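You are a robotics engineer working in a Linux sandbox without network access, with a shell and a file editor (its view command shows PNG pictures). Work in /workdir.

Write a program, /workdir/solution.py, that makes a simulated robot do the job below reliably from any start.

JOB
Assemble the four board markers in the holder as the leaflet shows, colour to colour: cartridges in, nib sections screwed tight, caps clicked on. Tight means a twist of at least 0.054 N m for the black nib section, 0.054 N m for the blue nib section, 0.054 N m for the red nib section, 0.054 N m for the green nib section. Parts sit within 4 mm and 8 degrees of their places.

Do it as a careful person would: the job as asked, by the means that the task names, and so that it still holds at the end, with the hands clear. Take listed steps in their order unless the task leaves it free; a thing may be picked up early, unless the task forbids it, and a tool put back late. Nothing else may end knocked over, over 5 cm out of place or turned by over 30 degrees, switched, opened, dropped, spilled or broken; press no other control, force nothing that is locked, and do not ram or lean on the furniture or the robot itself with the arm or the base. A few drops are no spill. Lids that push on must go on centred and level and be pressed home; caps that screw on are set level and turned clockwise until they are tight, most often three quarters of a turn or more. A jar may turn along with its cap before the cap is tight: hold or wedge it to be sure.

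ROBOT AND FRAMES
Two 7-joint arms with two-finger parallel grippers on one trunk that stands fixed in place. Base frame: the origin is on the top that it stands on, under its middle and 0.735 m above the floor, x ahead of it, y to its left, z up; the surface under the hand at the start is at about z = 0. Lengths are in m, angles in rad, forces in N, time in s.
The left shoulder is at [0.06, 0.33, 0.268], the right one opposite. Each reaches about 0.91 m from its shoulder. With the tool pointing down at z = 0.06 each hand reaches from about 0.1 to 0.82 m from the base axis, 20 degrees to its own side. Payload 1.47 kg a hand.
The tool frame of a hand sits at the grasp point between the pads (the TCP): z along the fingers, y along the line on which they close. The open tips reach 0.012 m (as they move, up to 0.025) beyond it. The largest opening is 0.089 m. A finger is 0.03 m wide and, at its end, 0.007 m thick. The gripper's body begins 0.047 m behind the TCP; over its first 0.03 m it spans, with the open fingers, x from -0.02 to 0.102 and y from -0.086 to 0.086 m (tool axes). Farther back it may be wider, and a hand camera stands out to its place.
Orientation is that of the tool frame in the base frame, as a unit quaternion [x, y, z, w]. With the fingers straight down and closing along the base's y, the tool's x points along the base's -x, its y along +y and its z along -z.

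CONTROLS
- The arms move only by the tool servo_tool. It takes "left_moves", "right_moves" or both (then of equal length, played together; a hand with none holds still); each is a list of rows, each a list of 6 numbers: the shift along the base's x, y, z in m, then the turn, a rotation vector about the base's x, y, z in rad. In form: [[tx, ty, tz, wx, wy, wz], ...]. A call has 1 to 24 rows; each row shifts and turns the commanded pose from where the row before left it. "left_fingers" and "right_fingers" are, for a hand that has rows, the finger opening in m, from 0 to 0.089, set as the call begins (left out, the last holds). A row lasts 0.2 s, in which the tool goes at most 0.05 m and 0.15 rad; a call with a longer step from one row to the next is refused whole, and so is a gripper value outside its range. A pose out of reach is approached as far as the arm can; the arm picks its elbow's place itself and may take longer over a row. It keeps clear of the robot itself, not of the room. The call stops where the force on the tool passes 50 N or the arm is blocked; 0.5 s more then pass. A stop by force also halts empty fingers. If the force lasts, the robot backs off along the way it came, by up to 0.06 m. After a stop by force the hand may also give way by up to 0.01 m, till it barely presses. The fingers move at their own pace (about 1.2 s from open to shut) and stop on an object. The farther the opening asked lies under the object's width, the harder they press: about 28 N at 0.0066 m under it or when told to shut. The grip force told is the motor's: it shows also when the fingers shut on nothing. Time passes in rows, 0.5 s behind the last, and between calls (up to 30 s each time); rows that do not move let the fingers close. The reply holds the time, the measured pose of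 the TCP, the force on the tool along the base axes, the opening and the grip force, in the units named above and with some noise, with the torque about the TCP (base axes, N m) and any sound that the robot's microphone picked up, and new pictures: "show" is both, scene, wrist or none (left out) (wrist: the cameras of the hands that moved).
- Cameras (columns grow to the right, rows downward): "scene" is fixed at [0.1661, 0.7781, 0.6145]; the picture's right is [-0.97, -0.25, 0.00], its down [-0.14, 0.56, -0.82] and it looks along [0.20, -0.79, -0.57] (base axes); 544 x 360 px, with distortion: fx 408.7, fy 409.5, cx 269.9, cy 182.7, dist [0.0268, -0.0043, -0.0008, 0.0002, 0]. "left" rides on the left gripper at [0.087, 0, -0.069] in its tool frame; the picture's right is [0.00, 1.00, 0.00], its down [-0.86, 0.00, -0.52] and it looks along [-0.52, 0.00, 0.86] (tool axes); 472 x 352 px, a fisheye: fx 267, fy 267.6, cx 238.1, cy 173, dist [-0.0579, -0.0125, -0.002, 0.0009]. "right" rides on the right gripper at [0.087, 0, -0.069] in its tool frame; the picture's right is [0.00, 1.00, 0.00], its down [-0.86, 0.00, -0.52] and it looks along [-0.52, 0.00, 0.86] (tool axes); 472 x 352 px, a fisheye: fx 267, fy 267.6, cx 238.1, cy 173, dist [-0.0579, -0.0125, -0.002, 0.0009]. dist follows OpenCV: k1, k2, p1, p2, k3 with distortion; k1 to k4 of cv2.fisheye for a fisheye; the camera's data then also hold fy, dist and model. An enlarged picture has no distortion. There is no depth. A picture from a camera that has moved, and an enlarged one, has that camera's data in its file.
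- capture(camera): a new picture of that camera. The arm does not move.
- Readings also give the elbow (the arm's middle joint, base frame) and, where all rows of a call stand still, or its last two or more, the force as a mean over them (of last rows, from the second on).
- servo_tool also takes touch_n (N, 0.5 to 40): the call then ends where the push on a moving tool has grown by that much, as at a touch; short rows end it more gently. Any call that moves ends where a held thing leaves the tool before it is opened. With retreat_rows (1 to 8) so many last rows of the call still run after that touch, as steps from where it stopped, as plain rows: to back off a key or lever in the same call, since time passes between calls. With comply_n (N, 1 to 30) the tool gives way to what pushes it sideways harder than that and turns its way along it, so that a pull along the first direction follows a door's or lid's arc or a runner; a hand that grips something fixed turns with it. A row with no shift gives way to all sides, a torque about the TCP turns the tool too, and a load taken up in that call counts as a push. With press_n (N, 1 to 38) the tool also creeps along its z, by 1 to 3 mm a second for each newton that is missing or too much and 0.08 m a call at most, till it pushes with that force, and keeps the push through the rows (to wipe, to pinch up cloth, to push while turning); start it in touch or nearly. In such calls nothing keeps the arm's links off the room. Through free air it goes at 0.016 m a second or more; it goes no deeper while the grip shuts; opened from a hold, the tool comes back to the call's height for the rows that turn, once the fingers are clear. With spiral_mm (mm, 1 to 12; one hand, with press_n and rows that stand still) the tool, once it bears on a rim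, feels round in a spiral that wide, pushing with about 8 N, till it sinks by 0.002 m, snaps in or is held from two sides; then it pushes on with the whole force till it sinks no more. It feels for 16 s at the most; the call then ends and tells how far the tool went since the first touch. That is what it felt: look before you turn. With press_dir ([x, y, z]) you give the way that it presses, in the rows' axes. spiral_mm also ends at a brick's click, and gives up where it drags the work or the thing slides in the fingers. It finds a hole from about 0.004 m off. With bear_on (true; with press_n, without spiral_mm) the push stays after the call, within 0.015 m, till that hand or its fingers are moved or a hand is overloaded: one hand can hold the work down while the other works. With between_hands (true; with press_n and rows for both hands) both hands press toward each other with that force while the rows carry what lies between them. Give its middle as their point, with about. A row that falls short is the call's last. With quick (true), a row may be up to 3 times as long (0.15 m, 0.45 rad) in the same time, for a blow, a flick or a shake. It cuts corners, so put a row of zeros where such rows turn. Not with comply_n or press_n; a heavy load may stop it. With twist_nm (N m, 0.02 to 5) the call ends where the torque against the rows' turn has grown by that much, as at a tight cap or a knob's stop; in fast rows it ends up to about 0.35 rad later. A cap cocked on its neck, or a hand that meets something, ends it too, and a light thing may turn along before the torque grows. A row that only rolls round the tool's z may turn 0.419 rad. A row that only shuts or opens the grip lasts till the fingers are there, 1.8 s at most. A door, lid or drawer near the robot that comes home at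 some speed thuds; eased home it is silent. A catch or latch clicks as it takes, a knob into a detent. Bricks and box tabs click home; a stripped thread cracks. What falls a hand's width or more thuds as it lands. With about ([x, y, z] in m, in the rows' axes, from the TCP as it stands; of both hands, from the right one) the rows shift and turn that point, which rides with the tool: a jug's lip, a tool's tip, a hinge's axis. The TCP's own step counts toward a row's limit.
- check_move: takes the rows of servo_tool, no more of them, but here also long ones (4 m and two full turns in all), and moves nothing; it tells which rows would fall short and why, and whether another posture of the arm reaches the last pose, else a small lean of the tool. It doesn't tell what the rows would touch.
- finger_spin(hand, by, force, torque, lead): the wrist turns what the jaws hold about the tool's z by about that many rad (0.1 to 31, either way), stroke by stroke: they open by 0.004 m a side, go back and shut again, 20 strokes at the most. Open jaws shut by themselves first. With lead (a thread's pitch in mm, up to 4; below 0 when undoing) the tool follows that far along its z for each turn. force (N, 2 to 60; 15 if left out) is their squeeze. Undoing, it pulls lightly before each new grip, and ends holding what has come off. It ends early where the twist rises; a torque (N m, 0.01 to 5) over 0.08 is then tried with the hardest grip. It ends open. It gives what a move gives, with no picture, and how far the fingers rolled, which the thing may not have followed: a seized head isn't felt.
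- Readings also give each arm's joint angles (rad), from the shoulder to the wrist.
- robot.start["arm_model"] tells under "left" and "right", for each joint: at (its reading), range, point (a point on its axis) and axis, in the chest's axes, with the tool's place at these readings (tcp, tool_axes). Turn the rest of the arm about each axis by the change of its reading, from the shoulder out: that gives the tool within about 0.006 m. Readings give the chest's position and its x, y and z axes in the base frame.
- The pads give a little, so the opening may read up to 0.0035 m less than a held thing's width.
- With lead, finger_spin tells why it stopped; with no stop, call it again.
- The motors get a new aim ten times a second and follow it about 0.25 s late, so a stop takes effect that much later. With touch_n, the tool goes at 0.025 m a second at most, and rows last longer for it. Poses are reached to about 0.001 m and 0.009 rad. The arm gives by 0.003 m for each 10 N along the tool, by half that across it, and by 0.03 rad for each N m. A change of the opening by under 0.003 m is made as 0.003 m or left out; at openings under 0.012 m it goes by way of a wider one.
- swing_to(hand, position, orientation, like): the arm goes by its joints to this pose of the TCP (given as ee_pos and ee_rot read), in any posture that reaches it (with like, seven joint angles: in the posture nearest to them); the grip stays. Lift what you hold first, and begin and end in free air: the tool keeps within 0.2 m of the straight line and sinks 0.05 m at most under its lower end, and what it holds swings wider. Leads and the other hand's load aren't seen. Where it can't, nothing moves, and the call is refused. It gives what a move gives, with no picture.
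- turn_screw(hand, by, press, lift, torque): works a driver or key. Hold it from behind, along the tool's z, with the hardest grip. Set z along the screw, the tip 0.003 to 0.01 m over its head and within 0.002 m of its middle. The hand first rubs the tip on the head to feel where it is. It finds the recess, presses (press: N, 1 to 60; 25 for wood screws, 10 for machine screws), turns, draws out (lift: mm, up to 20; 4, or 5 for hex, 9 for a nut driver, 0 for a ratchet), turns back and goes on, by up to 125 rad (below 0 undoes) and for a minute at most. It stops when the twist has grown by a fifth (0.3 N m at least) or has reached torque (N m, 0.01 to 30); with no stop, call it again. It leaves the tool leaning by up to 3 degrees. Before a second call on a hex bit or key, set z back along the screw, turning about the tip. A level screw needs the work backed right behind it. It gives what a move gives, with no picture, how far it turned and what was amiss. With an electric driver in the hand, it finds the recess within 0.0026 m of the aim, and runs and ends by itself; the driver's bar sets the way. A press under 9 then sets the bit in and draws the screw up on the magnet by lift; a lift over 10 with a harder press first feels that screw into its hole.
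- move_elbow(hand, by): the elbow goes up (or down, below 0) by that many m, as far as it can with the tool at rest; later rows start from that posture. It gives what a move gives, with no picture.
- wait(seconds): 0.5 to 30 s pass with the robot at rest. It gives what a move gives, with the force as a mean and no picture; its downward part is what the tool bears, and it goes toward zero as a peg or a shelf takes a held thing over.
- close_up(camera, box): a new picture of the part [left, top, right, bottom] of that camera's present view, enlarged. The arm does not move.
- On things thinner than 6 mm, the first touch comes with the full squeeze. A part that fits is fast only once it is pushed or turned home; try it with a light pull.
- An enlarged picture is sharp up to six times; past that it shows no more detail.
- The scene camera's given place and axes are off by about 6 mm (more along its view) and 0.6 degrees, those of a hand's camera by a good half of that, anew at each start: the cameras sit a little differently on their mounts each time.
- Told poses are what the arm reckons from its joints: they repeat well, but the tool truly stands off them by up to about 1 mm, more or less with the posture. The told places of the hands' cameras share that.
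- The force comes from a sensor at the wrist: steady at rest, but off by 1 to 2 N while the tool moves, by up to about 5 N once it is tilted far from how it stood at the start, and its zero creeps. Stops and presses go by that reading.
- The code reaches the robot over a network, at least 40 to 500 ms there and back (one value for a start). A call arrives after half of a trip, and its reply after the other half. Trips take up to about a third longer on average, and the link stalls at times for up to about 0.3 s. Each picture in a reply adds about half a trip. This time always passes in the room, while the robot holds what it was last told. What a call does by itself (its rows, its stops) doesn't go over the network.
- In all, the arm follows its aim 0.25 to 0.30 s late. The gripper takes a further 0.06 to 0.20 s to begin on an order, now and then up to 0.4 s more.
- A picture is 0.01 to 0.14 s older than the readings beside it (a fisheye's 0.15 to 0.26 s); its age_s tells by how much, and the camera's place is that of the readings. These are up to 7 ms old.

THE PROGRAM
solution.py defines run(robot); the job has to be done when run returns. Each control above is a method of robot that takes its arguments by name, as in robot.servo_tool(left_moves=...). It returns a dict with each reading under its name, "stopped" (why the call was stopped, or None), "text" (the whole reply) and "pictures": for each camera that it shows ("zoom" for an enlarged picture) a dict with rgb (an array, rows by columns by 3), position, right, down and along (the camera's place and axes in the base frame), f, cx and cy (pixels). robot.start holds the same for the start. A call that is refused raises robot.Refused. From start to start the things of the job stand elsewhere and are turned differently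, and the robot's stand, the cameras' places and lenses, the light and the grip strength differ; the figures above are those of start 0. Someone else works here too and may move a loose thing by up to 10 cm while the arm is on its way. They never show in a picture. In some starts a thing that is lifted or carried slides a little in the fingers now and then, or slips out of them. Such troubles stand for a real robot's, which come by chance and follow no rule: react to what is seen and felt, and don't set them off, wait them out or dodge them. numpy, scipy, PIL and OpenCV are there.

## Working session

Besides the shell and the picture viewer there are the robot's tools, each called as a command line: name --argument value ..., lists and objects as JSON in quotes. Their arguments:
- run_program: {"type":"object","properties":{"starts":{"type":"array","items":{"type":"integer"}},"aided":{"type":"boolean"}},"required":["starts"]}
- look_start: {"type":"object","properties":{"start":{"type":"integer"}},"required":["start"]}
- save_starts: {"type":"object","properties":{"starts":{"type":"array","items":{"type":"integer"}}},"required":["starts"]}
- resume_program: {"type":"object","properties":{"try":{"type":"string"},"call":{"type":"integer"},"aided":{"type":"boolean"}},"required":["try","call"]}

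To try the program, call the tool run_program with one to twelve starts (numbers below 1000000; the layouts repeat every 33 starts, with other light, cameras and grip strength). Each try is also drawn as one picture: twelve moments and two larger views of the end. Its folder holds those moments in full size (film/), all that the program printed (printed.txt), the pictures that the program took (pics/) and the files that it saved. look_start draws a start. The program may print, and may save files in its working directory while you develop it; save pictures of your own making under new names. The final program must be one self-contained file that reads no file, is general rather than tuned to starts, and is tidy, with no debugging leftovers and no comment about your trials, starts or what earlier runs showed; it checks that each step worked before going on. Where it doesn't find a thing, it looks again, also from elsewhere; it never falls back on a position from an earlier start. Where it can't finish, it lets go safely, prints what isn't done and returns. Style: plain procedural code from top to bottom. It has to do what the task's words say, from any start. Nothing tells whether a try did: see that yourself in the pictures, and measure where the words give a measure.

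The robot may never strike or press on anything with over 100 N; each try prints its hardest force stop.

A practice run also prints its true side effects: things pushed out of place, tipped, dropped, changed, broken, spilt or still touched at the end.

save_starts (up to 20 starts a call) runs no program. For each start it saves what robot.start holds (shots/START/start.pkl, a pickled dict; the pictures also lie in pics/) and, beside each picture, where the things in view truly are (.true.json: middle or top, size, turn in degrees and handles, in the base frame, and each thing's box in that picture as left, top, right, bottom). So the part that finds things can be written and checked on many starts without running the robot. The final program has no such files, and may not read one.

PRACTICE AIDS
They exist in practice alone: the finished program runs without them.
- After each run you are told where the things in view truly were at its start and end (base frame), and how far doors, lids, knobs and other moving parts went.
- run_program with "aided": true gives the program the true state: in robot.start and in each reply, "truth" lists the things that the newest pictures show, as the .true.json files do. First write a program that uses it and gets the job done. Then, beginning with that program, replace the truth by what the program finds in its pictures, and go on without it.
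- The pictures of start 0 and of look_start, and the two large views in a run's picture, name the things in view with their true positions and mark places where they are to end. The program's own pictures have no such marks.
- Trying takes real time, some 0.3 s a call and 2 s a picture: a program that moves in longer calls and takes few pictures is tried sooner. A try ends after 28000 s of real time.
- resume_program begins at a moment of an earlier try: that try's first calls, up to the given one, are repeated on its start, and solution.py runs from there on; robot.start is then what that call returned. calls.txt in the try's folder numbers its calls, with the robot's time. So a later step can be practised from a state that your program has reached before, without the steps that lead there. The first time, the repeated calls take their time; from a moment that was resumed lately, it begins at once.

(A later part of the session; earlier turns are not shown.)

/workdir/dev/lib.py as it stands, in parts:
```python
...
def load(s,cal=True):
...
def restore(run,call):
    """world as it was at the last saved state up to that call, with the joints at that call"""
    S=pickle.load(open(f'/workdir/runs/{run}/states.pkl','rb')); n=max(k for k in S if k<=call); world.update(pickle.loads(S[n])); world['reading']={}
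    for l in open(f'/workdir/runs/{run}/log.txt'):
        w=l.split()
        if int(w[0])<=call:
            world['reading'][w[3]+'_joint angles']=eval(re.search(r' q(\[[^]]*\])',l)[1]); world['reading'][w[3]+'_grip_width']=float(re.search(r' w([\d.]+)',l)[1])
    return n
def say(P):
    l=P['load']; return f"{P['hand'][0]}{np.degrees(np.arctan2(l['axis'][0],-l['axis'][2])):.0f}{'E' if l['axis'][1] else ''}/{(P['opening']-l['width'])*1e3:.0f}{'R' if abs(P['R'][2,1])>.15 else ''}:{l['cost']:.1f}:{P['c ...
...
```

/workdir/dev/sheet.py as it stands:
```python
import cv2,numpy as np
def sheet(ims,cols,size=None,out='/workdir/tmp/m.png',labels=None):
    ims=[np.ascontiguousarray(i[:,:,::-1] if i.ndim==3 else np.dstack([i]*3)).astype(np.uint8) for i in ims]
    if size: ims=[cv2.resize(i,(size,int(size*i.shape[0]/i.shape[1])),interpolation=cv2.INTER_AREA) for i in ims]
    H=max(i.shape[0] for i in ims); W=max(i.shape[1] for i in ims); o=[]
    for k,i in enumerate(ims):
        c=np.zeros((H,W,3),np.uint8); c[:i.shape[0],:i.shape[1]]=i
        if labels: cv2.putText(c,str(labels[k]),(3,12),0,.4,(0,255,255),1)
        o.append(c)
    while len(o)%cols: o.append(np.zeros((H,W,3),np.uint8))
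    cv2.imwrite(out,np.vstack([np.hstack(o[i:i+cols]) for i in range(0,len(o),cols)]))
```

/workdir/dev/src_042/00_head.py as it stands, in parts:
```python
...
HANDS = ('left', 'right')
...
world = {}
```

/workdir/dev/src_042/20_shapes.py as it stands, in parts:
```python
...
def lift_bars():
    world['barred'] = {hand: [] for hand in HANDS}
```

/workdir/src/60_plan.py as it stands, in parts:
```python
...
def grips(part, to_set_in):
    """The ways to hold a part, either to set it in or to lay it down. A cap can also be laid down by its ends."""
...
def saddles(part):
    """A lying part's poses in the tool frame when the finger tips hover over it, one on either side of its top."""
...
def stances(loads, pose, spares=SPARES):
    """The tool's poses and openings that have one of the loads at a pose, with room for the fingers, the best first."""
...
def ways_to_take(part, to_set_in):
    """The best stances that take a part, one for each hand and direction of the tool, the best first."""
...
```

run_program --starts '[1000,1001,1002,1003,1004,1005,1006,1007,1008,1009,1010,1011]' --aided true

```text
start 1000: the program ran to its end; ended at 2840 s after 1857 calls; force stops 0; side effects: none; picture: runs/043_start1000/film.png
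truly, at the start (base frame, m): marker holder middle [0.311, 0.115, 0.024], turned -80.0 degrees; black barrel middle [0.437, 0.215, 0.055], turned -90.0 degrees; black ink cartridge middle [0.437, 0.015, 0.06], turned -90.0 degrees; blue barrel middle [0.437, 0.315, 0.055], turned -90.0 degrees; blue ink cartridge middle [0.437, -0.085, 0.06], turned -90.0 degrees; red barrel middle [0.437, 0.165, 0.055], turned -90.0 degrees; red ink cartridge middle [0.437, 0.065, 0.06], turned -90.0 degrees; green barrel middle [0.437, 0.265, 0.055], turned -90.0 degrees; green ink cartridge middle [0.437, -0.035, 0.06], turned -90.0 degrees; black nib section middle [0.398, 0.172, 0.017], turned -83.0 degrees; black marker cap middle [0.206, -0.002, 0.019], turned -179.0 degrees; blue nib section middle [0.359, 0.366, 0.017], turned 64.0 degrees; blue marker cap middle [0.191, 0.259, 0.019], turned -106.0 degrees; red nib section middle [0.384, 0.279, 0.017], turned 165.0 degrees; red marker cap middle [0.154, 0.208, 0.019], turned -134.0 degrees; green nib section middle [0.063, 0.218, 0.009], turned 61.0 degrees
truly, at the end (base frame, m): marker holder middle [0.312, 0.114, 0.024], turned -81.0 degrees; black barrel middle [0.3, 0.188, 0.061], turned 115.0 degrees; black ink cartridge middle [0.301, 0.188, 0.07], turned 48.0 degrees; blue barrel middle [0.308, 0.138, 0.061], turned 29.0 degrees; blue ink cartridge middle [0.308, 0.139, 0.07], turned 58.0 degrees; red barrel middle [0.316, 0.089, 0.061], turned -21.0 degrees; red ink cartridge middle [0.316, 0.089, 0.07], turned 39.0 degrees; green barrel middle [0.324, 0.04, 0.061], turned -4.0 degrees; green ink cartridge middle [0.324, 0.039, 0.07], turned 38.0 degrees; black nib section middle [0.3, 0.188, 0.122],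 turned 136.0 degrees; black marker cap middle [0.3, 0.188, 0.136], turned 74.0 degrees; blue nib section middle [0.308, 0.138, 0.122], turned 14.0 degrees; blue marker cap middle [0.308, 0.138, 0.136], turned 45.0 degrees; red nib section middle [0.316, 0.089, 0.122], turned 67.0 degrees; red marker cap middle [0.316, 0.089, 0.136], turned 9.0 degrees; green nib section middle [0.324, 0.04, 0.122], turned -55.0 degrees
All four markers are assembled.

start 1001: the program ran to its end; ended at 3730 s after 2393 calls; force stops 0; side effects: none; picture: runs/043_start1001/film.png
truly, at the start (base frame, m): marker holder middle [0.367, 0.125, 0.024], turned -90.0 degrees; black barrel middle [0.487, 0.265, 0.055], turned -90.0 degrees; black ink cartridge middle [0.487, 0.065, 0.06], turned -90.0 degrees; blue barrel middle [0.487, 0.365, 0.055], turned -90.0 degrees; blue ink cartridge middle [0.487, -0.035, 0.06], turned -90.0 degrees; red barrel middle [0.487, 0.215, 0.055], turned -90.0 degrees; red ink cartridge middle [0.487, 0.115, 0.06], turned -90.0 degrees; green barrel middle [0.487, 0.315, 0.055], turned -90.0 degrees; green ink cartridge middle [0.487, 0.015, 0.06], turned -90.0 degrees; black nib section middle [0.245, 0.302, 0.017], turned 150.0 degrees; black marker cap middle [0.262, 0.174, 0.019], turned 123.0 degrees; blue nib section middle [0.174, -0.004, 0.009], turned -51.0 degrees; blue marker cap middle [0.356, 0.313, 0.019], turned -142.0 degrees; red nib section middle [0.163, 0.109, 0.009], turned 52.0 degrees; red marker cap middle [0.357, 0.374, 0.019], turned -169.0 degrees; green nib section middle [0.155, 0.202, 0.009], turned 150.0 degrees
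truly, at the end (base frame, m): marker holder middle [0.367, 0.125, 0.024], turned -90.0 degrees; black barrel middle [0.367, 0.199, 0.061], turned -105.0 degrees; black ink cartridge middle [0.367, 0.2, 0.07], turned -45.0 degrees; blue barrel middle [0.367, 0.15, 0.061], turned -90.0 degrees; blue ink cartridge middle [0.367, 0.15, 0.07], turned -96.0 degrees; red barrel middle [0.367, 0.1, 0.061], turned -75.0 degrees; red ink cartridge middle [0.367, 0.1, 0.07], turned -120.0 degrees; green barrel middle [0.367, 0.05, 0.061], turned -135.0 degrees; green ink cartridge middle [0.367, 0.05, 0.07], turned -75.0 degrees; black nib section middle [0.414, 0.101, 0.017], turned 12.0 degrees; black marker cap middle [0.262, 0.174, 0.019], turned 123.0 degrees; blue nib section middle [0.174, -0.004, 0.009], turned -51.0 degrees; blue marker cap middle [0.356, 0.313, 0.019], turned -142.0 degrees; red nib section middle [0.163, 0.109, 0.009], turned 52.0 degrees; red marker cap middle [0.357, 0.374, 0.019], turned -169.0 degrees; green nib section middle [0.155, 0.202, 0.009], turned 150.0 degrees
Not done: black nib, blue nib, red nib, green nib, black cap, blue cap, red cap, green cap

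start 1002: the program ran to its end; ended at 3177 s after 2028 calls; force stops 0; side effects: none; picture: runs/043_start1002/film.png
truly, at the start (base frame, m): marker holder middle [0.382, 0.071, 0.024], turned 75.0 degrees; black barrel middle [0.487, 0.265, 0.055], turned -90.0 degrees; black ink cartridge middle [0.487, 0.065, 0.06], turned -90.0 degrees; blue barrel middle [0.487, 0.365, 0.055], turned -90.0 degrees; blue ink cartridge middle [0.487, -0.035, 0.06], turned -90.0 degrees; red barrel middle [0.487, 0.215, 0.055], turned -90.0 degrees; red ink cartridge middle [0.487, 0.115, 0.06], turned -90.0 degrees; green barrel middle [0.487, 0.315, 0.055], turned -90.0 degrees; green ink cartridge middle [0.487, 0.015, 0.06], turned -90.0 degrees; black nib section middle [0.177, 0.336, 0.009], turned -171.0 degrees; black marker cap middle [0.207, 0.262, 0.019], turned 17.0 degrees; blue nib section middle [0.214, 0.143, 0.017], turned -88.0 degrees; blue marker cap middle [0.252, 0.315, 0.019], turned -29.0 degrees; red nib section middle [0.154, 0.242, 0.009], turned 40.0 degrees; red marker cap middle [0.169, -0.011, 0.011], turned -100.0 degrees; green nib section middle [0.303, 0.202, 0.017], turned -72.0 degrees
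truly, at the end (base frame, m): marker holder middle [0.383, 0.071, 0.024], turned 74.0 degrees; black barrel middle [0.363, -0.001, 0.061], turned -69.0 degrees; black ink cartridge middle [0.362, 0.0, 0.07], turned -125.0 degrees; blue barrel middle [0.376, 0.047, 0.061], turned -131.0 degrees; blue ink cartridge middle [0.377, 0.047, 0.07], turned -81.0 degrees; red barrel middle [0.39, 0.096, 0.061], turned -56.0 degrees; red ink cartridge middle [0.389, 0.096, 0.07], turned -56.0 degrees; green barrel middle [0.403, 0.144, 0.061], turned 141.0 degrees; green ink cartridge middle [0.403, 0.144, 0.07], turned -28.0 degrees; black nib section middle [0.363, -0.001, 0.122], turned -159.0 degrees; black marker cap middle [0.363, -0.001, 0.136], turned -165.0 degrees; blue nib section middle [0.376, 0.047, 0.122], turned 37.0 degrees; blue marker cap middle [0.376, 0.047, 0.136], turned 8.0 degrees; red nib section middle [0.39, 0.096, 0.122], turned 139.0 degrees; red marker cap middle [0.39, 0.096, 0.136], turned 117.0 degrees; green nib section middle [0.403, 0.144, 0.122], turned 122.0 degrees
All four markers are assembled.

start 1003: the program ran to its end; ended at 3722 s after 2153 calls; force stops 0; side effects: none; picture: runs/043_start1003/film.png
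truly, at the start (base frame, m): marker holder middle [0.308, -0.117, 0.024], turned 176.0 degrees; black barrel middle [0.487, 0.215, 0.055], turned -90.0 degrees; black ink cartridge middle [0.487, 0.015, 0.06], turned -90.0 degrees; blue barrel middle [0.487, 0.315, 0.055], turned -90.0 degrees; blue ink cartridge middle [0.487, -0.085, 0.06], turned -90.0 degrees; red barrel middle [0.487, 0.165, 0.055], turned -90.0 degrees; red ink cartridge middle [0.487, 0.065, 0.06], turned -90.0 degrees; green barrel middle [0.487, 0.265, 0.055], turned -90.0 degrees; green ink cartridge middle [0.487, -0.035, 0.06], turned -90.0 degrees; black nib section middle [0.456, 0.151, 0.017], turned 9.0 degrees; black marker cap middle [0.45, -0.156, 0.011], turned -90.0 degrees; blue nib section middle [0.161, 0.057, 0.009], turned 111.0 degrees; blue marker cap middle [0.304, 0.368, 0.019], turned -44.0 degrees; red nib section middle [0.339, 0.013, 0.017], turned -106.0 degrees; red marker cap middle [0.19, 0.27, 0.016], turned -152.0 degrees; green nib section middle [0.37, 0.354, 0.017], turned -51.0 degrees
truly, at the end (base frame, m): marker holder middle [0.309, -0.118, 0.024], turned 176.0 degrees; black barrel middle [0.384, -0.124, 0.061], turned 17.0 degrees; black ink cartridge middle [0.384, -0.124, 0.07], turned 47.0 degrees; blue barrel middle [0.334, -0.12, 0.061], turned 18.0 degrees; blue ink cartridge middle [0.334, -0.121, 0.07], turned 48.0 degrees; red barrel middle [0.284, -0.117, 0.061], turned 36.0 degrees; red ink cartridge middle [0.284, -0.117, 0.07], turned 54.0 degrees; green barrel middle [0.234, -0.113, 0.061], turned 19.0 degrees; green ink cartridge middle [0.234, -0.113, 0.07], turned 47.0 degrees; black nib section middle [0.384, -0.124,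 0.122], turned -99.0 degrees; black marker cap middle [0.384, -0.124, 0.136], turned 13.0 degrees; blue nib section middle [0.334, -0.12, 0.122], turned -155.0 degrees; blue marker cap middle [0.334, -0.12, 0.136], turned 103.0 degrees; red nib section middle [0.284, -0.117, 0.122], turned -79.0 degrees; red marker cap middle [0.284, -0.117, 0.136], turned -122.0 degrees; green nib section middle [0.234, -0.113, 0.122], turned -115.0 degrees
All four markers are assembled.

start 1004: the program ran to its end; ended at 1289 s after 629 calls; force stops 0; side effects: none; picture: runs/043_start1004/film.png
truly, at the start (base frame, m): marker holder middle [0.216, -0.085, 0.024], turned 15.0 degrees; black barrel middle [0.487, 0.215, 0.055], turned -90.0 degrees; black ink cartridge middle [0.487, 0.015, 0.06], turned -90.0 degrees; blue barrel middle [0.487, 0.315, 0.055], turned -90.0 degrees; blue ink cartridge middle [0.487, -0.085, 0.06], turned -90.0 degrees; red barrel middle [0.487, 0.165, 0.055], turned -90.0 degrees; red ink cartridge middle [0.487, 0.065, 0.06], turned -90.0 degrees; green barrel middle [0.487, 0.265, 0.055], turned -90.0 degrees; green ink cartridge middle [0.487, -0.035, 0.06], turned -90.0 degrees; black nib section middle [0.296, 0.218, 0.017], turned 69.0 degrees; black marker cap middle [0.162, 0.048, 0.011], turned -162.0 degrees; blue nib section middle [0.332, 0.257, 0.017], turned 60.0 degrees; blue marker cap middle [0.489, 0.124, 0.019], turned -99.0 degrees; red nib section middle [0.417, 0.282, 0.017], turned 14.0 degrees; red marker cap middle [0.165, 0.245, 0.011], turned 180.0 degrees; green nib section middle [0.223, 0.12, 0.017], turned 145.0 degrees
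truly, at the end (base frame, m): marker holder middle [0.216, -0.085, 0.024], turned 15.0 degrees; black barrel middle [0.143, -0.105, 0.06], turned 150.0 degrees; black ink cartridge middle [0.143, -0.105, 0.069], turned -60.0 degrees; blue barrel middle [0.192, -0.092, 0.061], turned -120.0 degrees; blue ink cartridge middle [0.191, -0.092, 0.07], turned -130.0 degrees; red barrel middle [0.24, -0.079, 0.061], turned 165.0 degrees; red ink cartridge middle [0.24, -0.079, 0.07], turned -104.0 degrees; green barrel middle [0.289, -0.066, 0.061], turned -43.0 degrees; green ink cartridge middle [0.289, -0.065, 0.07], turned -92.0 degrees; black nib section middle [0.18, -0.179, 0.009], turned -27.0 degrees; black marker cap middle [0.162, 0.048, 0.011], turned -162.0 degrees; blue nib section middle [0.332, 0.257, 0.017], turned 60.0 degrees; blue marker cap middle [0.489, 0.124, 0.019], turned -99.0 degrees; red nib section middle [0.417, 0.282, 0.017], turned 14.0 degrees; red marker cap middle [0.165, 0.245, 0.011], turned 180.0 degrees; green nib section middle [0.223, 0.12, 0.017], turned 145.0 degrees
Not done: black nib, blue nib, red nib, green nib, black cap, blue cap, red cap, green cap

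start 1005: the program ran to its end; ended at 4964 s after 3028 calls; force stops 0; side effects: marker red cap on the floor; picture: runs/043_start1005/film.png
truly, at the start (base frame, m): marker holder middle [0.35, 0.083, 0.024], turned -92.0 degrees; black barrel middle [0.474, 0.22, 0.055], turned -92.0 degrees; black ink cartridge middle [0.468, 0.02, 0.06], turned -92.0 degrees; blue barrel middle [0.477, 0.319, 0.055], turned -92.0 degrees; blue ink cartridge middle [0.465, -0.08, 0.06], turned -92.0 degrees; red barrel middle [0.473, 0.17, 0.055], turned -92.0 degrees; red ink cartridge middle [0.47, 0.07, 0.06], turned -92.0 degrees; green barrel middle [0.476, 0.269, 0.055], turned -92.0 degrees; green ink cartridge middle [0.467, -0.03, 0.06], turned -92.0 degrees; black nib section middle [0.279, 0.323, 0.017], turned -132.0 degrees; black marker cap middle [0.306, -0.114, 0.019], turned -126.0 degrees; blue nib section middle [0.406, 0.078, 0.017], turned -59.0 degrees; blue marker cap middle [0.345, 0.264, 0.019], turned -148.0 degrees; red nib section middle [0.186, 0.055, 0.017], turned -167.0 degrees; red marker cap middle [0.194, 0.327, 0.019], turned -142.0 degrees; green nib section middle [0.165, 0.29, 0.01], turned 123.0 degrees
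truly, at the end (base frame, m): marker holder middle [0.352, 0.082, 0.024], turned -92.0 degrees; black barrel middle [0.354, 0.157, 0.061], turned -85.0 degrees; black ink cartridge middle [0.354, 0.156, 0.07], turned -115.0 degrees; blue barrel middle [0.352, 0.107, 0.061], turned -65.0 degrees; blue ink cartridge middle [0.352, 0.107, 0.07], turned -49.0 degrees; red barrel middle [0.351, 0.057, 0.061], turned -93.0 degrees; red ink cartridge middle [0.352, 0.056, 0.07], turned 142.0 degrees; green barrel middle [0.349, 0.007, 0.061], turned -70.0 degrees; green ink cartridge middle [0.349, 0.007, 0.07], turned -57.0 degrees; black nib section middle [0.354, 0.157, 0.122], turned 96.0 degrees; black marker cap middle [0.354, 0.157, 0.136], turned 45.0 degrees; blue nib section middle [0.353, 0.107, 0.122], turned 177.0 degrees; blue marker cap middle [0.353, 0.107, 0.136], turned -15.0 degrees; red nib section middle [0.351, 0.057, 0.122], turned -107.0 degrees; red marker cap middle [0.525, 0.446, -0.724], turned 51.0 degrees; green nib section middle [0.349, 0.007, 0.122], turned 67.0 degrees
Not done: red cap, green cap

start 1006: the program ran to its end; ended at 3470 s after 1917 calls; force stops 0; side effects: none; picture: runs/043_start1006/film.png
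truly, at the start (base frame, m): marker holder middle [0.41, 0.157, 0.024], turned -95.0 degrees; black barrel middle [0.487, 0.215, 0.055], turned -90.0 degrees; black ink cartridge middle [0.487, 0.015, 0.06], turned -90.0 degrees; blue barrel middle [0.487, 0.315, 0.055], turned -90.0 degrees; blue ink cartridge middle [0.487, -0.085, 0.06], turned -90.0 degrees; red barrel middle [0.487, 0.165, 0.055], turned -90.0 degrees; red ink cartridge middle [0.487, 0.065, 0.06], turned -90.0 degrees; green barrel middle [0.487, 0.265, 0.055], turned -90.0 degrees; green ink cartridge middle [0.487, -0.035, 0.06], turned -90.0 degrees; black nib section middle [0.32, 0.037, 0.017], turned 138.0 degrees; black marker cap middle [0.328, -0.123, 0.019], turned 64.0 degrees; blue nib section middle [0.312, 0.1, 0.017], turned -120.0 degrees; blue marker cap middle [0.264, -0.032, 0.019], turned 52.0 degrees; red nib section middle [0.23, 0.187, 0.017], turned -106.0 degrees; red marker cap middle [0.3, 0.257, 0.019], turned -61.0 degrees; green nib section middle [0.215, 0.242, 0.017], turned 153.0 degrees
truly, at the end (base frame, m): marker holder middle [0.411, 0.157, 0.024], turned -95.0 degrees; black barrel middle [0.417, 0.231, 0.061], turned -160.0 degrees; black ink cartridge middle [0.417, 0.232, 0.07], turned -115.0 degrees; blue barrel middle [0.413, 0.182, 0.061], turned 157.0 degrees; blue ink cartridge middle [0.414, 0.181, 0.07], turned -112.0 degrees; red barrel middle [0.409, 0.132, 0.061], turned 138.0 degrees; red ink cartridge middle [0.409, 0.132, 0.07], turned 165.0 degrees; green barrel middle [0.405, 0.082, 0.061], turned -15.0 degrees; green ink cartridge middle [0.405, 0.081, 0.07], turned -15.0 degrees; black nib section middle [0.417, 0.231, 0.122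], turned -25.0 degrees; black marker cap middle [0.417, 0.231, 0.136], turned 76.0 degrees; blue nib section middle [0.413, 0.182, 0.122], turned 143.0 degrees; blue marker cap middle [0.413, 0.182, 0.136], turned -17.0 degrees; red nib section middle [0.409, 0.132, 0.122], turned -102.0 degrees; red marker cap middle [0.409, 0.132, 0.136], turned -179.0 degrees; green nib section middle [0.405, 0.082, 0.122], turned 30.0 degrees
All four markers are assembled.

start 1007: the program ran to its end; ended at 8225 s after 5265 calls; force stops 0; side effects: marker red cap on the floor; picture: runs/043_start1007/film.png
truly, at the start (base frame, m): marker holder middle [0.367, 0.075, 0.024], turned -90.0 degrees; black barrel middle [0.487, 0.215, 0.055], turned -90.0 degrees; black ink cartridge middle [0.487, 0.015, 0.06], turned -90.0 degrees; blue barrel middle [0.487, 0.315, 0.055], turned -90.0 degrees; blue ink cartridge middle [0.487, -0.085, 0.06], turned -90.0 degrees; red barrel middle [0.487, 0.165, 0.055], turned -90.0 degrees; red ink cartridge middle [0.487, 0.065, 0.06], turned -90.0 degrees; green barrel middle [0.487, 0.265, 0.055], turned -90.0 degrees; green ink cartridge middle [0.487, -0.035, 0.06], turned -90.0 degrees; black nib section middle [0.444, 0.018, 0.017], turned -85.0 degrees; black marker cap middle [0.444, -0.068, 0.019], turned 163.0 degrees; blue nib section middle [0.451, 0.243, 0.017], turned 21.0 degrees; blue marker cap middle [0.295, 0.352, 0.019], turned 165.0 degrees; red nib section middle [0.122, 0.054, 0.009], turned 119.0 degrees; red marker cap middle [0.244, 0.119, 0.019], turned -174.0 degrees; green nib section middle [0.206, 0.364, 0.017], turned 71.0 degrees
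truly, at the end (base frame, m): marker holder middle [0.368, 0.074, 0.024], turned -90.0 degrees; black barrel middle [0.369, 0.149, 0.061], turned 92.0 degrees; black ink cartridge middle [0.369, 0.148, 0.07], turned 122.0 degrees; blue barrel middle [0.368, 0.099, 0.061], turned 51.0 degrees; blue ink cartridge middle [0.368, 0.099, 0.07], turned 77.0 degrees; red barrel middle [0.368, 0.048, 0.061], turned 156.0 degrees; red ink cartridge middle [0.368, 0.048, 0.07], turned 130.0 degrees; green barrel middle [0.368, -0.002, 0.061], turned 49.0 degrees; green ink cartridge middle [0.369, -0.002, 0.07], turned 93.0 degrees; black nib section middle [0.369, 0.149, 0.122], turned -70.0 degrees; black marker cap middle [0.369, 0.149, 0.136], turned 47.0 degrees; blue nib section middle [0.368, 0.099, 0.122], turned 66.0 degrees; blue marker cap middle [0.368, 0.099, 0.136], turned -28.0 degrees; red nib section middle [0.368, 0.048, 0.122], turned -112.0 degrees; red marker cap middle [-0.987, 0.766, -0.724], turned -39.0 degrees; green nib section middle [0.368, -0.002, 0.122], turned 20.0 degrees
Not done: red cap, green cap

start 1008: the program ran to its end; ended at 4752 s after 2841 calls; force stops 0; side effects: marker black nose on the floor; picture: runs/043_start1008/film.png
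truly, at the start (base frame, m): marker holder middle [0.374, 0.233, 0.024], turned 53.0 degrees; black barrel middle [0.487, 0.215, 0.055], turned -90.0 degrees; black ink cartridge middle [0.487, 0.015, 0.06], turned -90.0 degrees; blue barrel middle [0.487, 0.315, 0.055], turned -90.0 degrees; blue ink cartridge middle [0.487, -0.085, 0.06], turned -90.0 degrees; red barrel middle [0.487, 0.165, 0.055], turned -90.0 degrees; red ink cartridge middle [0.487, 0.065, 0.06], turned -90.0 degrees; green barrel middle [0.487, 0.265, 0.055], turned -90.0 degrees; green ink cartridge middle [0.487, -0.035, 0.06], turned -90.0 degrees; black nib section middle [0.231, 0.331, 0.017], turned 131.0 degrees; black marker cap middle [0.356, -0.061, 0.019], turned 68.0 degrees; blue nib section middle [0.41, -0.048, 0.017], turned -37.0 degrees; blue marker cap middle [0.257, -0.132, 0.019], turned 160.0 degrees; red nib section middle [0.149, 0.2, 0.009], turned -178.0 degrees; red marker cap middle [0.176, -0.015, 0.011], turned 59.0 degrees; green nib section middle [0.281, 0.08, 0.017], turned -80.0 degrees
truly, at the end (base frame, m): marker holder middle [0.374, 0.233, 0.024], turned 53.0 degrees; black barrel middle [0.329, 0.173, 0.061], turned -105.0 degrees; black ink cartridge middle [0.329, 0.174, 0.07], turned -45.0 degrees; blue barrel middle [0.358, 0.213, 0.061], turned -89.0 degrees; blue ink cartridge middle [0.359, 0.213, 0.07], turned -60.0 degrees; red barrel middle [0.388, 0.254, 0.061], turned -76.0 degrees; red ink cartridge middle [0.389, 0.253, 0.07], turned -59.0 degrees; green barrel middle [0.418, 0.294, 0.061], turned -120.0 degrees; green ink cartridge middle [0.418, 0.294, 0.07], turned 120.0 degrees; black nib section middle [0.15, 0.588, -0.726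], turned -153.0 degrees; black marker cap middle [0.356, -0.061, 0.019], turned 68.0 degrees; blue nib section middle [0.41, -0.048, 0.017], turned -37.0 degrees; blue marker cap middle [0.257, -0.132, 0.019], turned 160.0 degrees; red nib section middle [0.149, 0.2, 0.009], turned -178.0 degrees; red marker cap middle [0.176, -0.015, 0.011], turned 59.0 degrees; green nib section middle [0.281, 0.08, 0.017], turned -80.0 degrees
Not done: black nib, blue nib, red nib, green nib, black cap, blue cap, red cap, green cap

start 1009: the program ran to its end; ended at 2774 s after 1802 calls; force stops 0; side effects: none; picture: runs/043_start1009/film.png
truly, at the start (base frame, m): marker holder middle [0.346, 0.395, 0.024], turned -95.0 degrees; black barrel middle [0.487, 0.515, 0.055], turned -90.0 degrees; black ink cartridge middle [0.487, 0.315, 0.06], turned -90.0 degrees; blue barrel middle [0.487, 0.615, 0.055], turned -90.0 degrees; blue ink cartridge middle [0.487, 0.215, 0.06], turned -90.0 degrees; red barrel middle [0.487, 0.465, 0.055], turned -90.0 degrees; red ink cartridge middle [0.487, 0.365, 0.06], turned -90.0 degrees; green barrel middle [0.487, 0.565, 0.055], turned -90.0 degrees; green ink cartridge middle [0.487, 0.265, 0.06], turned -90.0 degrees; black nib section middle [0.223, 0.29, 0.017], turned -75.0 degrees; black marker cap middle [0.346, 0.252, 0.019], turned 159.0 degrees; blue nib section middle [0.208, 0.437, 0.017], turned -96.0 degrees; blue marker cap middle [0.495, 0.174, 0.019], turned -87.0 degrees; red nib section middle [0.401, 0.618, 0.017], turned 145.0 degrees; red marker cap middle [0.424, 0.265, 0.019], turned 119.0 degrees; green nib section middle [0.088, 0.536, 0.009], turned 158.0 degrees
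truly, at the end (base frame, m): marker holder middle [0.347, 0.395, 0.024], turned -95.0 degrees; black barrel middle [0.354, 0.47, 0.061], turned -28.0 degrees; black ink cartridge middle [0.354, 0.47, 0.07], turned -13.0 degrees; blue barrel middle [0.35, 0.421, 0.061], turned -49.0 degrees; blue ink cartridge middle [0.349, 0.421, 0.07], turned -18.0 degrees; red barrel middle [0.346, 0.37, 0.061], turned -15.0 degrees; red ink cartridge middle [0.346, 0.37, 0.07], turned -45.0 degrees; green barrel middle [0.342, 0.32, 0.061], turned 108.0 degrees; green ink cartridge middle [0.342, 0.32, 0.07], turned -73.0 degrees; black nib section middle [0.354, 0.47, 0.122], turned 166.0 degrees; black marker cap middle [0.354, 0.47, 0.136], turned 152.0 degrees; blue nib section middle [0.35, 0.421, 0.122], turned 15.0 degrees; blue marker cap middle [0.35, 0.421, 0.136], turned 25.0 degrees; red nib section middle [0.346, 0.37, 0.122], turned 61.0 degrees; red marker cap middle [0.346, 0.37, 0.136], turned 14.0 degrees; green nib section middle [0.342, 0.32, 0.122], turned 47.0 degrees
All four markers are assembled.

start 1010: the program ran to its end; ended at 2450 s after 1764 calls; force stops 0; side effects: marker green barrel on the floor; picture: runs/043_start1010/film.png
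truly, at the start (base frame, m): marker holder middle [0.367, 0.075, 0.024], turned -90.0 degrees; black barrel middle [0.487, 0.215, 0.055], turned -90.0 degrees; black ink cartridge middle [0.487, 0.015, 0.06], turned -90.0 degrees; blue barrel middle [0.487, 0.315, 0.055], turned -90.0 degrees; blue ink cartridge middle [0.487, -0.085, 0.06], turned -90.0 degrees; red barrel middle [0.487, 0.165, 0.055], turned -90.0 degrees; red ink cartridge middle [0.487, 0.065, 0.06], turned -90.0 degrees; green barrel middle [0.487, 0.265, 0.055], turned -90.0 degrees; green ink cartridge middle [0.487, -0.035, 0.06], turned -90.0 degrees; black nib section middle [0.438, 0.147, 0.017], turned -53.0 degrees; black marker cap middle [0.36, -0.112, 0.019], turned 120.0 degrees; blue nib section middle [0.29, -0.046, 0.017], turned -133.0 degrees; blue marker cap middle [0.206, -0.07, 0.019], turned 158.0 degrees; red nib section middle [0.231, 0.145, 0.017], turned 162.0 degrees; red marker cap middle [0.174, 0.265, 0.011], turned -117.0 degrees; green nib section middle [0.409, 0.237, 0.017], turned -145.0 degrees
truly, at the end (base frame, m): marker holder middle [0.367, 0.075, 0.024], turned -90.0 degrees; black barrel middle [0.367, 0.15, 0.061], turned -90.0 degrees; black ink cartridge middle [0.487, 0.015, 0.06], turned -90.0 degrees; blue barrel middle [0.367, 0.1, 0.061], turned -85.0 degrees; blue ink cartridge middle [0.487, -0.085, 0.06], turned -90.0 degrees; red barrel middle [0.367, 0.05, 0.061], turned -30.0 degrees; red ink cartridge middle [0.487, 0.065, 0.06], turned -90.0 degrees; green barrel middle [0.139, 0.587, -0.725], turned -116.0 degrees; green ink cartridge middle [0.487, -0.035, 0.06], turned -90.0 degrees; black nib section middle [0.436, 0.148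, 0.017], turned -61.0 degrees; black marker cap middle [0.36, -0.112, 0.019], turned 120.0 degrees; blue nib section middle [0.29, -0.046, 0.017], turned -133.0 degrees; blue marker cap middle [0.206, -0.07, 0.019], turned 158.0 degrees; red nib section middle [0.231, 0.145, 0.017], turned 162.0 degrees; red marker cap middle [0.173, 0.264, 0.011], turned -118.0 degrees; green nib section middle [0.409, 0.237, 0.017], turned -145.0 degrees
Not done: green barrel, black cartridge, blue cartridge, red cartridge, green cartridge, black nib, blue nib, red nib, green nib, black cap, blue cap, red cap, green cap

start 1011: the program ran to its end; ended at 4076 s after 2323 calls; force stops 0; side effects: none; picture: runs/043_start1011/film.png
truly, at the start (base frame, m): marker holder middle [0.342, 0.077, 0.024], turned -89.0 degrees; black barrel middle [0.46, 0.218, 0.055], turned -89.0 degrees; black ink cartridge middle [0.463, 0.018, 0.06], turned -89.0 degrees; blue barrel middle [0.459, 0.318, 0.055], turned -89.0 degrees; blue ink cartridge middle [0.464, -0.082, 0.06], turned -89.0 degrees; red barrel middle [0.461, 0.168, 0.055], turned -89.0 degrees; red ink cartridge middle [0.462, 0.068, 0.06], turned -89.0 degrees; green barrel middle [0.459, 0.268, 0.055], turned -89.0 degrees; green ink cartridge middle [0.464, -0.032, 0.06], turned -89.0 degrees; black nib section middle [0.249, -0.032, 0.017], turned -113.0 degrees; black marker cap middle [0.431, 0.018, 0.019], turned 0.0 degrees; blue nib section middle [0.176, 0.36, 0.017], turned 64.0 degrees; blue marker cap middle [0.177, 0.054, 0.019], turned -42.0 degrees; red nib section middle [0.231, 0.356, 0.017], turned 169.0 degrees; red marker cap middle [0.38, 0.253, 0.019], turned 51.0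 degrees; green nib section middle [0.264, 0.21, 0.017], turned 148.0 degrees
truly, at the end (base frame, m): marker holder middle [0.343, 0.076, 0.024], turned -89.0 degrees; black barrel middle [0.343, 0.151, 0.061], turned 35.0 degrees; black ink cartridge middle [0.343, 0.151, 0.07], turned 94.0 degrees; blue barrel middle [0.344, 0.101, 0.061], turned -133.0 degrees; blue ink cartridge middle [0.343, 0.101, 0.07], turned -100.0 degrees; red barrel middle [0.344, 0.051, 0.061], turned -135.0 degrees; red ink cartridge middle [0.344, 0.05, 0.07], turned 17.0 degrees; green barrel middle [0.344, 0.001, 0.061], turned 130.0 degrees; green ink cartridge middle [0.345, 0.001, 0.07], turned 100.0 degrees; black nib section middle [0.343, 0.151, 0.122], turned -133.0 degrees; black marker cap middle [0.343, 0.151, 0.136], turned -180.0 degrees; blue nib section middle [0.344, 0.101, 0.122], turned 18.0 degrees; blue marker cap middle [0.344, 0.101, 0.136], turned 30.0 degrees; red nib section middle [0.344, 0.051, 0.122], turned 0.0 degrees; red marker cap middle [0.344, 0.051, 0.136], turned 2.0 degrees; green nib section middle [0.344, 0.001, 0.122], turned -140.0 degrees
All four markers are assembled.
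```

```bash
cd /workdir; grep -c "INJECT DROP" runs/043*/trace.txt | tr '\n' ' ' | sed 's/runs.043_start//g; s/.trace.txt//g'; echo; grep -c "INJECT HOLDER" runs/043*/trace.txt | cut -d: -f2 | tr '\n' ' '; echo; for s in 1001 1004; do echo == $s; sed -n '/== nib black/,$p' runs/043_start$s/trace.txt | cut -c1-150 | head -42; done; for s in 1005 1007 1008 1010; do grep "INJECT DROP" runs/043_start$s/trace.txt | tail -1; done
```

```text
1000:2 1001:3 1002:5 1003:3 1004:2 1005:4 1006:2 1007:1 1008:1 1009:4 1010:4 1011:6 
2 1 2 3 0 1 3 1 2 0 2 3 
== 1001
455 == nib black
455  take left b-120 open+16 roll-0.0 grip2.8 cost5.5
460   see 0.77 moved (0.5 0.6 -0.0) err(-0.1 1.1 -0.0) tilt98
467  LAY_DOWN
477  LOOK_FOR nib black
497   confirm black nib True 0.79->0.86 (247.6 65.0 17.0) up-0.1 err(0.6 0.0 -0.0) tilt98
497  take left b-75 open+16 roll0.0 grip2.8 cost11.2
503   see 0.89 moved (-0.7 -0.4 -0.0) err(-0.1 -0.4 -0.0) tilt98
518   INJECT DROP (328.9 137.3 267.5)
519     ! servo  heard: thud
523  LAY_DOWN
524  LOOK_FOR nib black
547   confirm black nib True 0.82->0.86 (261.0 118.8 17.0) up-0.1 err(-0.0 0.8 -0.0) tilt98
547  take left b-75 open+16 roll0.0 grip3.4 cost11.6
555   see 0.85 moved (-0.4 -0.6 0.0) err(-0.4 0.2 -0.0) tilt98
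570   INJECT DROP (448.7 170.6 312.0)
571     ! servo  heard: thud
574  LAY_DOWN
575  LOOK_FOR nib black
598   confirm black nib False 0.66->0.49 (487.2 359.6 32.3) up0.9 err(225.2 185.6 13.3) tilt90
609   confirm black nib False 0.51->0.51 (486.9 308.2 35.8) up0.9 err(224.9 134.2 16.8) tilt90
619   confirm black nib False 0.50->0.48 (486.9 271.7 38.7) up0.9 err(224.9 97.7 19.7) tilt90
695   confirm black nib False 0.51->0.34 (485.6 210.5 31.2) up0.9 err(223.6 36.5 12.2) tilt90
705   confirm black nib False 0.47->0.49 (480.9 369.2 36.2) up0.9 err(218.9 195.2 17.2) tilt90
716   confirm black nib False 0.47->0.56 (412.1 100.7 25.7) up0.8 err(150.1 -73.3 6.7) tilt90
765   REFUSED swing_to left [1.93, -0.87, -0.08, 1.8, 0.19, 1.86, 1.77] it found no way there; nothing moved
822   confirm black nib False 0.47->0.52 (486.5 358.1 36.0) up0.9 err(224.5 184.1 17.0) tilt90
832   confirm black nib False 0.44->0.49 (480.7 260.9 36.6) up0.9 err(218.7 86.9 17.6) tilt90
843   confirm black nib False 0.44->0.48 (481.2 311.8 34.0) up0.9 err(219.2 137.8 15.0) tilt90
843  NOT FOUND
856   top 0.14 (-0.5 0.9 4.4) [-0.021  0.014] err(-47.9 100.6 115.0) tilt99 rolls [-1.6  2.5] left rel 0
857   LOOK_FOR_HOLDER (367.3 125.4 39.7)
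869   find_holder 0.67
869   holder True (367.7 124.7 39.7)
885   top 0.16 (1.8 1.1 2.2) [-0.063 -0.007] err(-46.1 99.6 112.9) tilt99 rolls [-1.8  2.3] right rel 0
886   screw gone
886  LOOK_FOR nib black
911   confirm black nib False 0.61->0.34 (482.4 357.1 33.1) up0.8 err(220.4 183.1 14.1) tilt90
921   confirm black nib False 0.51->0.48 (487.0 310.5 31.9) up0.9 err(225.0 136.5 12.9) tilt90
931   confirm black nib False 0.50->0.33 (479.9 24.2 36.0) up0.9 err(217.9 -149.8 17.0) tilt90
1006   confirm black nib False 0.54->0.36 (490.2 209.4 37.1) up0.9 err(228.2 35.4 18.1) tilt90
1015   confirm black nib False 0.48->0.49 (486.7 273.0 35.6) up0.9 err(224.7 99.0 16.6) tilt90
== 1004
470 == nib black
470  take left b-135 open+16 roll-0.0 grip2.8 cost4.3
477   see 0.58 moved (0.9 0.3 -0.0) err(1.4 1.0 -0.0) tilt98
486  LAY_DOWN
495  LOOK_FOR nib black
517   confirm black nib True 0.79->0.84 (366.0 56.9 17.0) up-0.1 err(-0.0 0.9 -0.0) tilt99
517  take left b-45 open+16 roll0.0 grip2.8 cost11.3
524   see 0.86 moved (-0.2 -0.3 0.0) err(-0.3 0.6 -0.0) tilt99
537   INJECT DROP (179.5 -108.8 214.3)
538     ! servo  heard: thud
540  LAY_DOWN
541  LOOK_FOR nib black
567   confirm black nib True 0.78->0.84 (180.4 -178.0 9.0) up-0.1 err(0.4 1.0 -0.0) tilt99
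567  LOOK_FOR nib black
596   confirm black nib True 0.78->0.84 (180.3 -178.1 9.0) up-0.1 err(0.3 0.9 -0.0) tilt99
596  LOOK_FOR nib black
625   confirm black nib True 0.78->0.83 (179.8 -177.6 9.0) up-0.1 err(-0.2 1.4 -0.0) tilt99
625 FAILED nib black
625 LAY_DOWN
628 LAY_DOWN
629 real 953 sim 1288.8
1662   INJECT DROP (440.8 426.4 328.6)
3304   INJECT DROP (271.2 -90.7 255.1)
498   INJECT DROP (237.8 347.4 222.0)
628   INJECT DROP (374.9 455.9 245.6)
```

```bash
cd /workdir && export OMP_NUM_THREADS=1 OPENBLAS_NUM_THREADS=1 && cat > tmp/s2.py <<'E'
exec(open('/workdir/dev/lib.py').read())
rows=[]
for d in sorted(glob.glob('/workdir/runs/04[12]_start*')):
    S=pickle.load(open(d+'/states.pkl','rb')); W=pickle.loads(S[min(S)]); mid=W['board'][0]; held={h:False for h in HANDS}
    for l in open(d+'/log.txt'):
        w=l.split(); g=float(re.search(r' w([\d.]+)',l)[1])
        if "_fingers': 0.0}" in l: held[w[3]]=g>.008
        elif '_fingers' in l: held[w[3]]=False
        if w[2]=='swing_to' and held[w[3]]:
            p=np.array(re.search(r'-> \(([^)]*)',l)[1].split(),float)/1e3; rows.append([p[0]-mid[0],p[1]-mid[1],p[2],p[0]])
r=np.array(rows); print(len(r)); 
for i,n in enumerate(['x-board','y-board','z','x']): print(n,np.percentile(r[:,i],[0,1,5,25,50,75,95,99,100]).round(3))
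E
python3 tmp/s2.py; sed -n '/== barrel green/,$p' runs/043_start1010/trace.txt | cut -c1-130 | head -16;  sed -n '/== cap red/,$p' runs/043_start1005/trace.txt | cut -c1-130 | head -10; ls runs/043_start1004/film | head -20
```

```text
1847
x-board [-0.417 -0.226 -0.175 -0.071 -0.01   0.043  0.169  0.26   0.303]
y-board [-0.463 -0.278 -0.216 -0.107 -0.026  0.056  0.211  0.372  0.653]
z [0.202 0.206 0.215 0.241 0.262 0.287 0.372 0.439 0.523]
x [-0.051  0.122  0.18   0.281  0.347  0.404  0.522  0.597  0.632]
403 == barrel green
403  take left b-0 open+16 roll0.0 grip2.5 cost8.0
409   see 0.65 moved (0.2 0.5 0.0) err(0.7 0.7 -0.5) tilt0
418  INJECT HOLDER (-10.3 9.2 0.0) -0.15
426   in hand 0.67/0.57 nom (-0.3 -0.3 -0.7) turn -0.004 true-nom(tool)(0.3 1.1 -0.1) tilt1
426   target holder 0.10 None
427   LOOK_FOR_HOLDER (357.1 83.2 37.8)
433   INJECT DROP (474.1 83.9 378.2)
434     ! servo  heard: thud
440   find_holder 0.75
440   holder True (366.9 73.4 37.8)
440  LAY_DOWN
441  LOOK_FOR barrel green
527   confirm green barrel True 0.55->0.58 (485.5 128.8 17.8) up-0.0 err(0.5 -0.2 -0.2) tilt90
527  take left b-105 open+16 roll0.0 grip7.2 cost9.4
533   see 0.49 moved (1.3 2.4 -0.0) err(1.8 2.2 -0.2) tilt90
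1648 == cap red
1648  take left b135 open+16 roll0.0 grip2.8 cost6.5
1653   see 0.79 moved (0.2 0.5 0.0) err(0.3 1.7 -0.9) tilt90
1660  LAY_DOWN
1662   INJECT DROP (440.8 426.4 328.6)
1663     ! servo  heard: thud
1667  LOOK_FOR cap red
1797   REFUSED swing_to left [1.34, -0.94, 0.19, 2.54, 0.42, 2.07, 2.27] it found no way there; nothing moved
1846   confirm red cap False 0.31->0.31 (337.3 60.2 53.5) up1.0 err(-187.7 -385.8 777.5) tilt90
1846  NOT FOUND
00_0s.png
01_35s.png
02_85s.png
03_122s.png
04_173s.png
05_304s.png
06_429s.png
07_662s.png
08_776s.png
09_905s.png
10_1122s.png
11_1289s.png
```

View /workdir/runs/043_start1004/film.png

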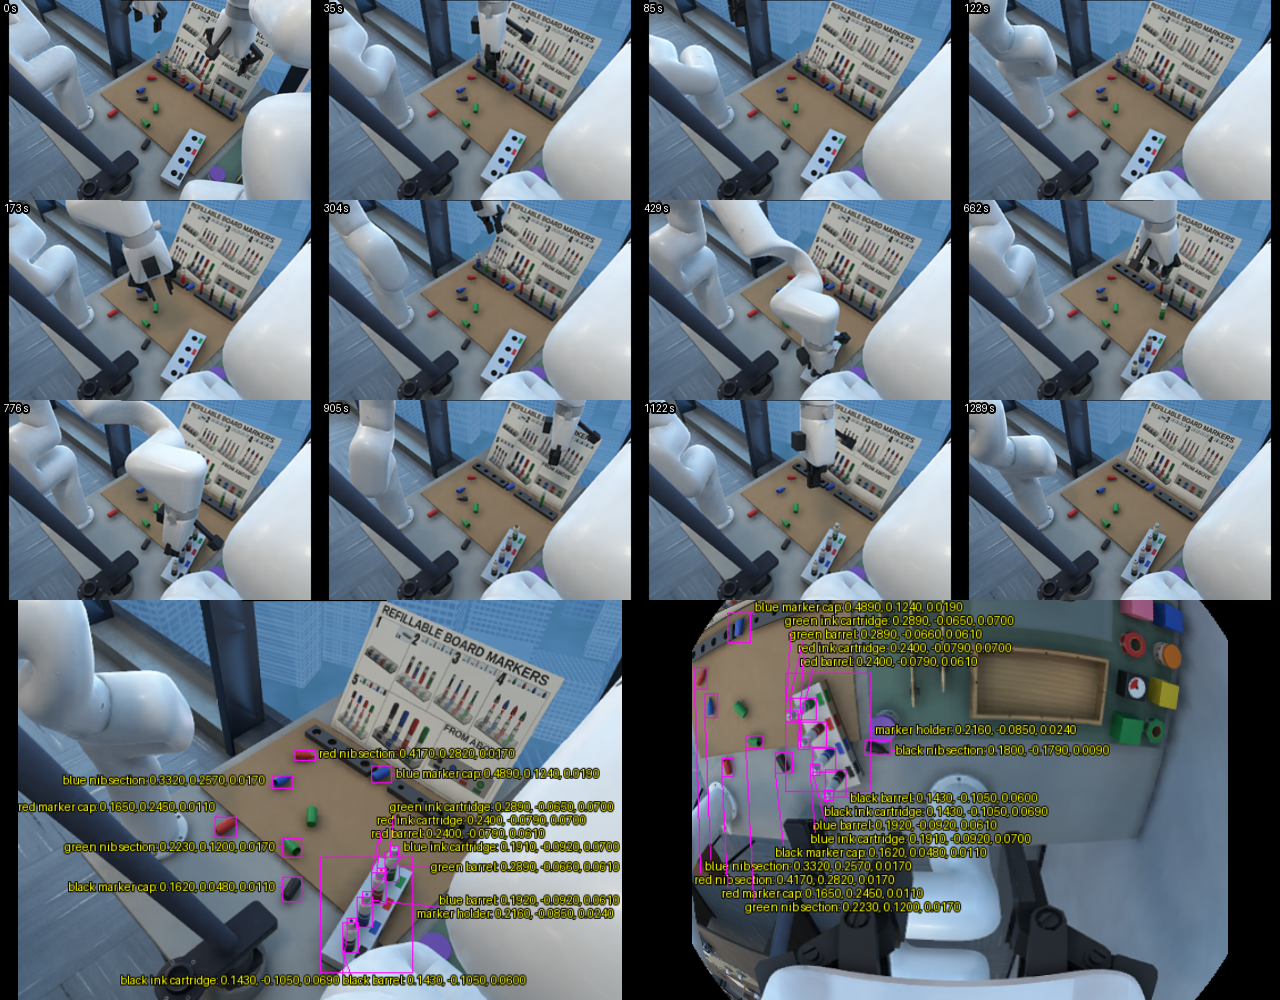

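```bash
cd /workdir && export OMP_NUM_THREADS=1 OPENBLAS_NUM_THREADS=1 && grep -h -A3 "INJECT HOLDER" runs/043*/trace.txt | grep -E "INJECT HOLDER|target|top" | cut -c1-90 | sed 's/err([^)]*)//' | paste -sd' ' | sed 's/[0-9]* *INJECT HOLDER/\n/g' | cut -c1-110; echo; grep -h "target holder" runs/04[012]*/trace.txt | awk '{print $4}' | sort -n | head -30 | paste -sd' '; cat > tmp/t3.py <<'E'
exec(open('/workdir/dev/lib.py').read())
restore('043_start1004',625); lift_bars(); part=world['parts']['nib','black']; print(part)
for name in ('all','no-neighbour'):
    st=stances(grips(part,False),part); print(name,len(st),len(stances(saddles(part),part,[0]))); print([say(t) for t in ways_to_take(part,False)[:4]])
    r0=room_solids
    def room_solids(r0=r0): s=r0(); return s[:8]+s[11:]
E
python3 tmp/t3.py
```

```text
 (37.3 12.1 0.0) 0.05 768   target 0.07  tilt0 None 
 (87.7 -7.2 0.0) 0.03 
 (-35.9 -76.3 0.0) -0.14 1470   top 0.12 (-3.5 2.1 0.7) [-0.005 -0.026]  tilt99 rolls [-1.9  2 
 (23.0 0.0 0.0) -0.03 336   target holder 0.19 None 
 (-20.6 20.3 0.0) -0.29 1351   top 0.00 (-3.6 1.9 0.8) [ 0.017 -0.009]  tilt0 rolls [-1.8  2.3] 
 (27.8 47.4 0.0) 0.04 1406   target 0.22  tilt0 None 
 (15.1 -9.8 0.0) -0.22 1515   target -0.00  tilt0 None 
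 (18.4 45.8 0.0) 0.29 2091   top 0.02 (0.9 1.0 -1.4) [-0.006 -0.006]  rolls [-2.4  1.7] left  
 (10.8 -18.3 0.0) -0.29 380   target 0.18  tilt0 None 
 (4.1 32.7 0.0) -0.21 461   target 0.24  tilt0 None 
 (51.6 2.6 0.0) 0.13 983   target 0.19  tilt0 None 
 (-22.5 -7.4 0.0) 0.07 1695   top 0.01 (0.1 0.2 1.3) [-0.018  0.01 ]  tilt0 rolls [-1.7  2.4] 
 (34.2 28.2 0.0) -0.01 215   target holder 0.09 None 
 (29.0 -36.9 0.0) -0.22 274   target holder 0.06 None 
 (-35.7 -62.5 0.0) 0.23 443   target 0.25  tilt0 None 
 (-72.0 -41.3 0.0) -0.2 
 (-10.3 9.2 0.0) -0.15 426   target holder 0.10 None 
 (50.8 -75.0 0.0) -0.26 668   target holder 0.13 None 
 (13.2 2.1 0.0) -0.23 
 (-20.6 59.3 0.0) 0.27

0.22 0.23 0.24 0.25 0.29 0.30 0.31 0.32 0.34 0.35 0.40 0.40 0.42 0.42 0.43 0.45 0.47 0.47 0.47 0.48 0.48 0.48 0.49 0.49 0.50 0.52 0.52 0.53 0.54 0.54
{'kind': 'nib', 'colour': 'black', 'base': array([ 0.1895, -0.157 ,  0.0122]), 'axis': array([-0.4192, -0.8971, -0.1395]), 'match': np.float64(0.8346249615704572)}
all 0 0
[]
no-neighbour 1 40
['r105/16:5.6:12.6']
```

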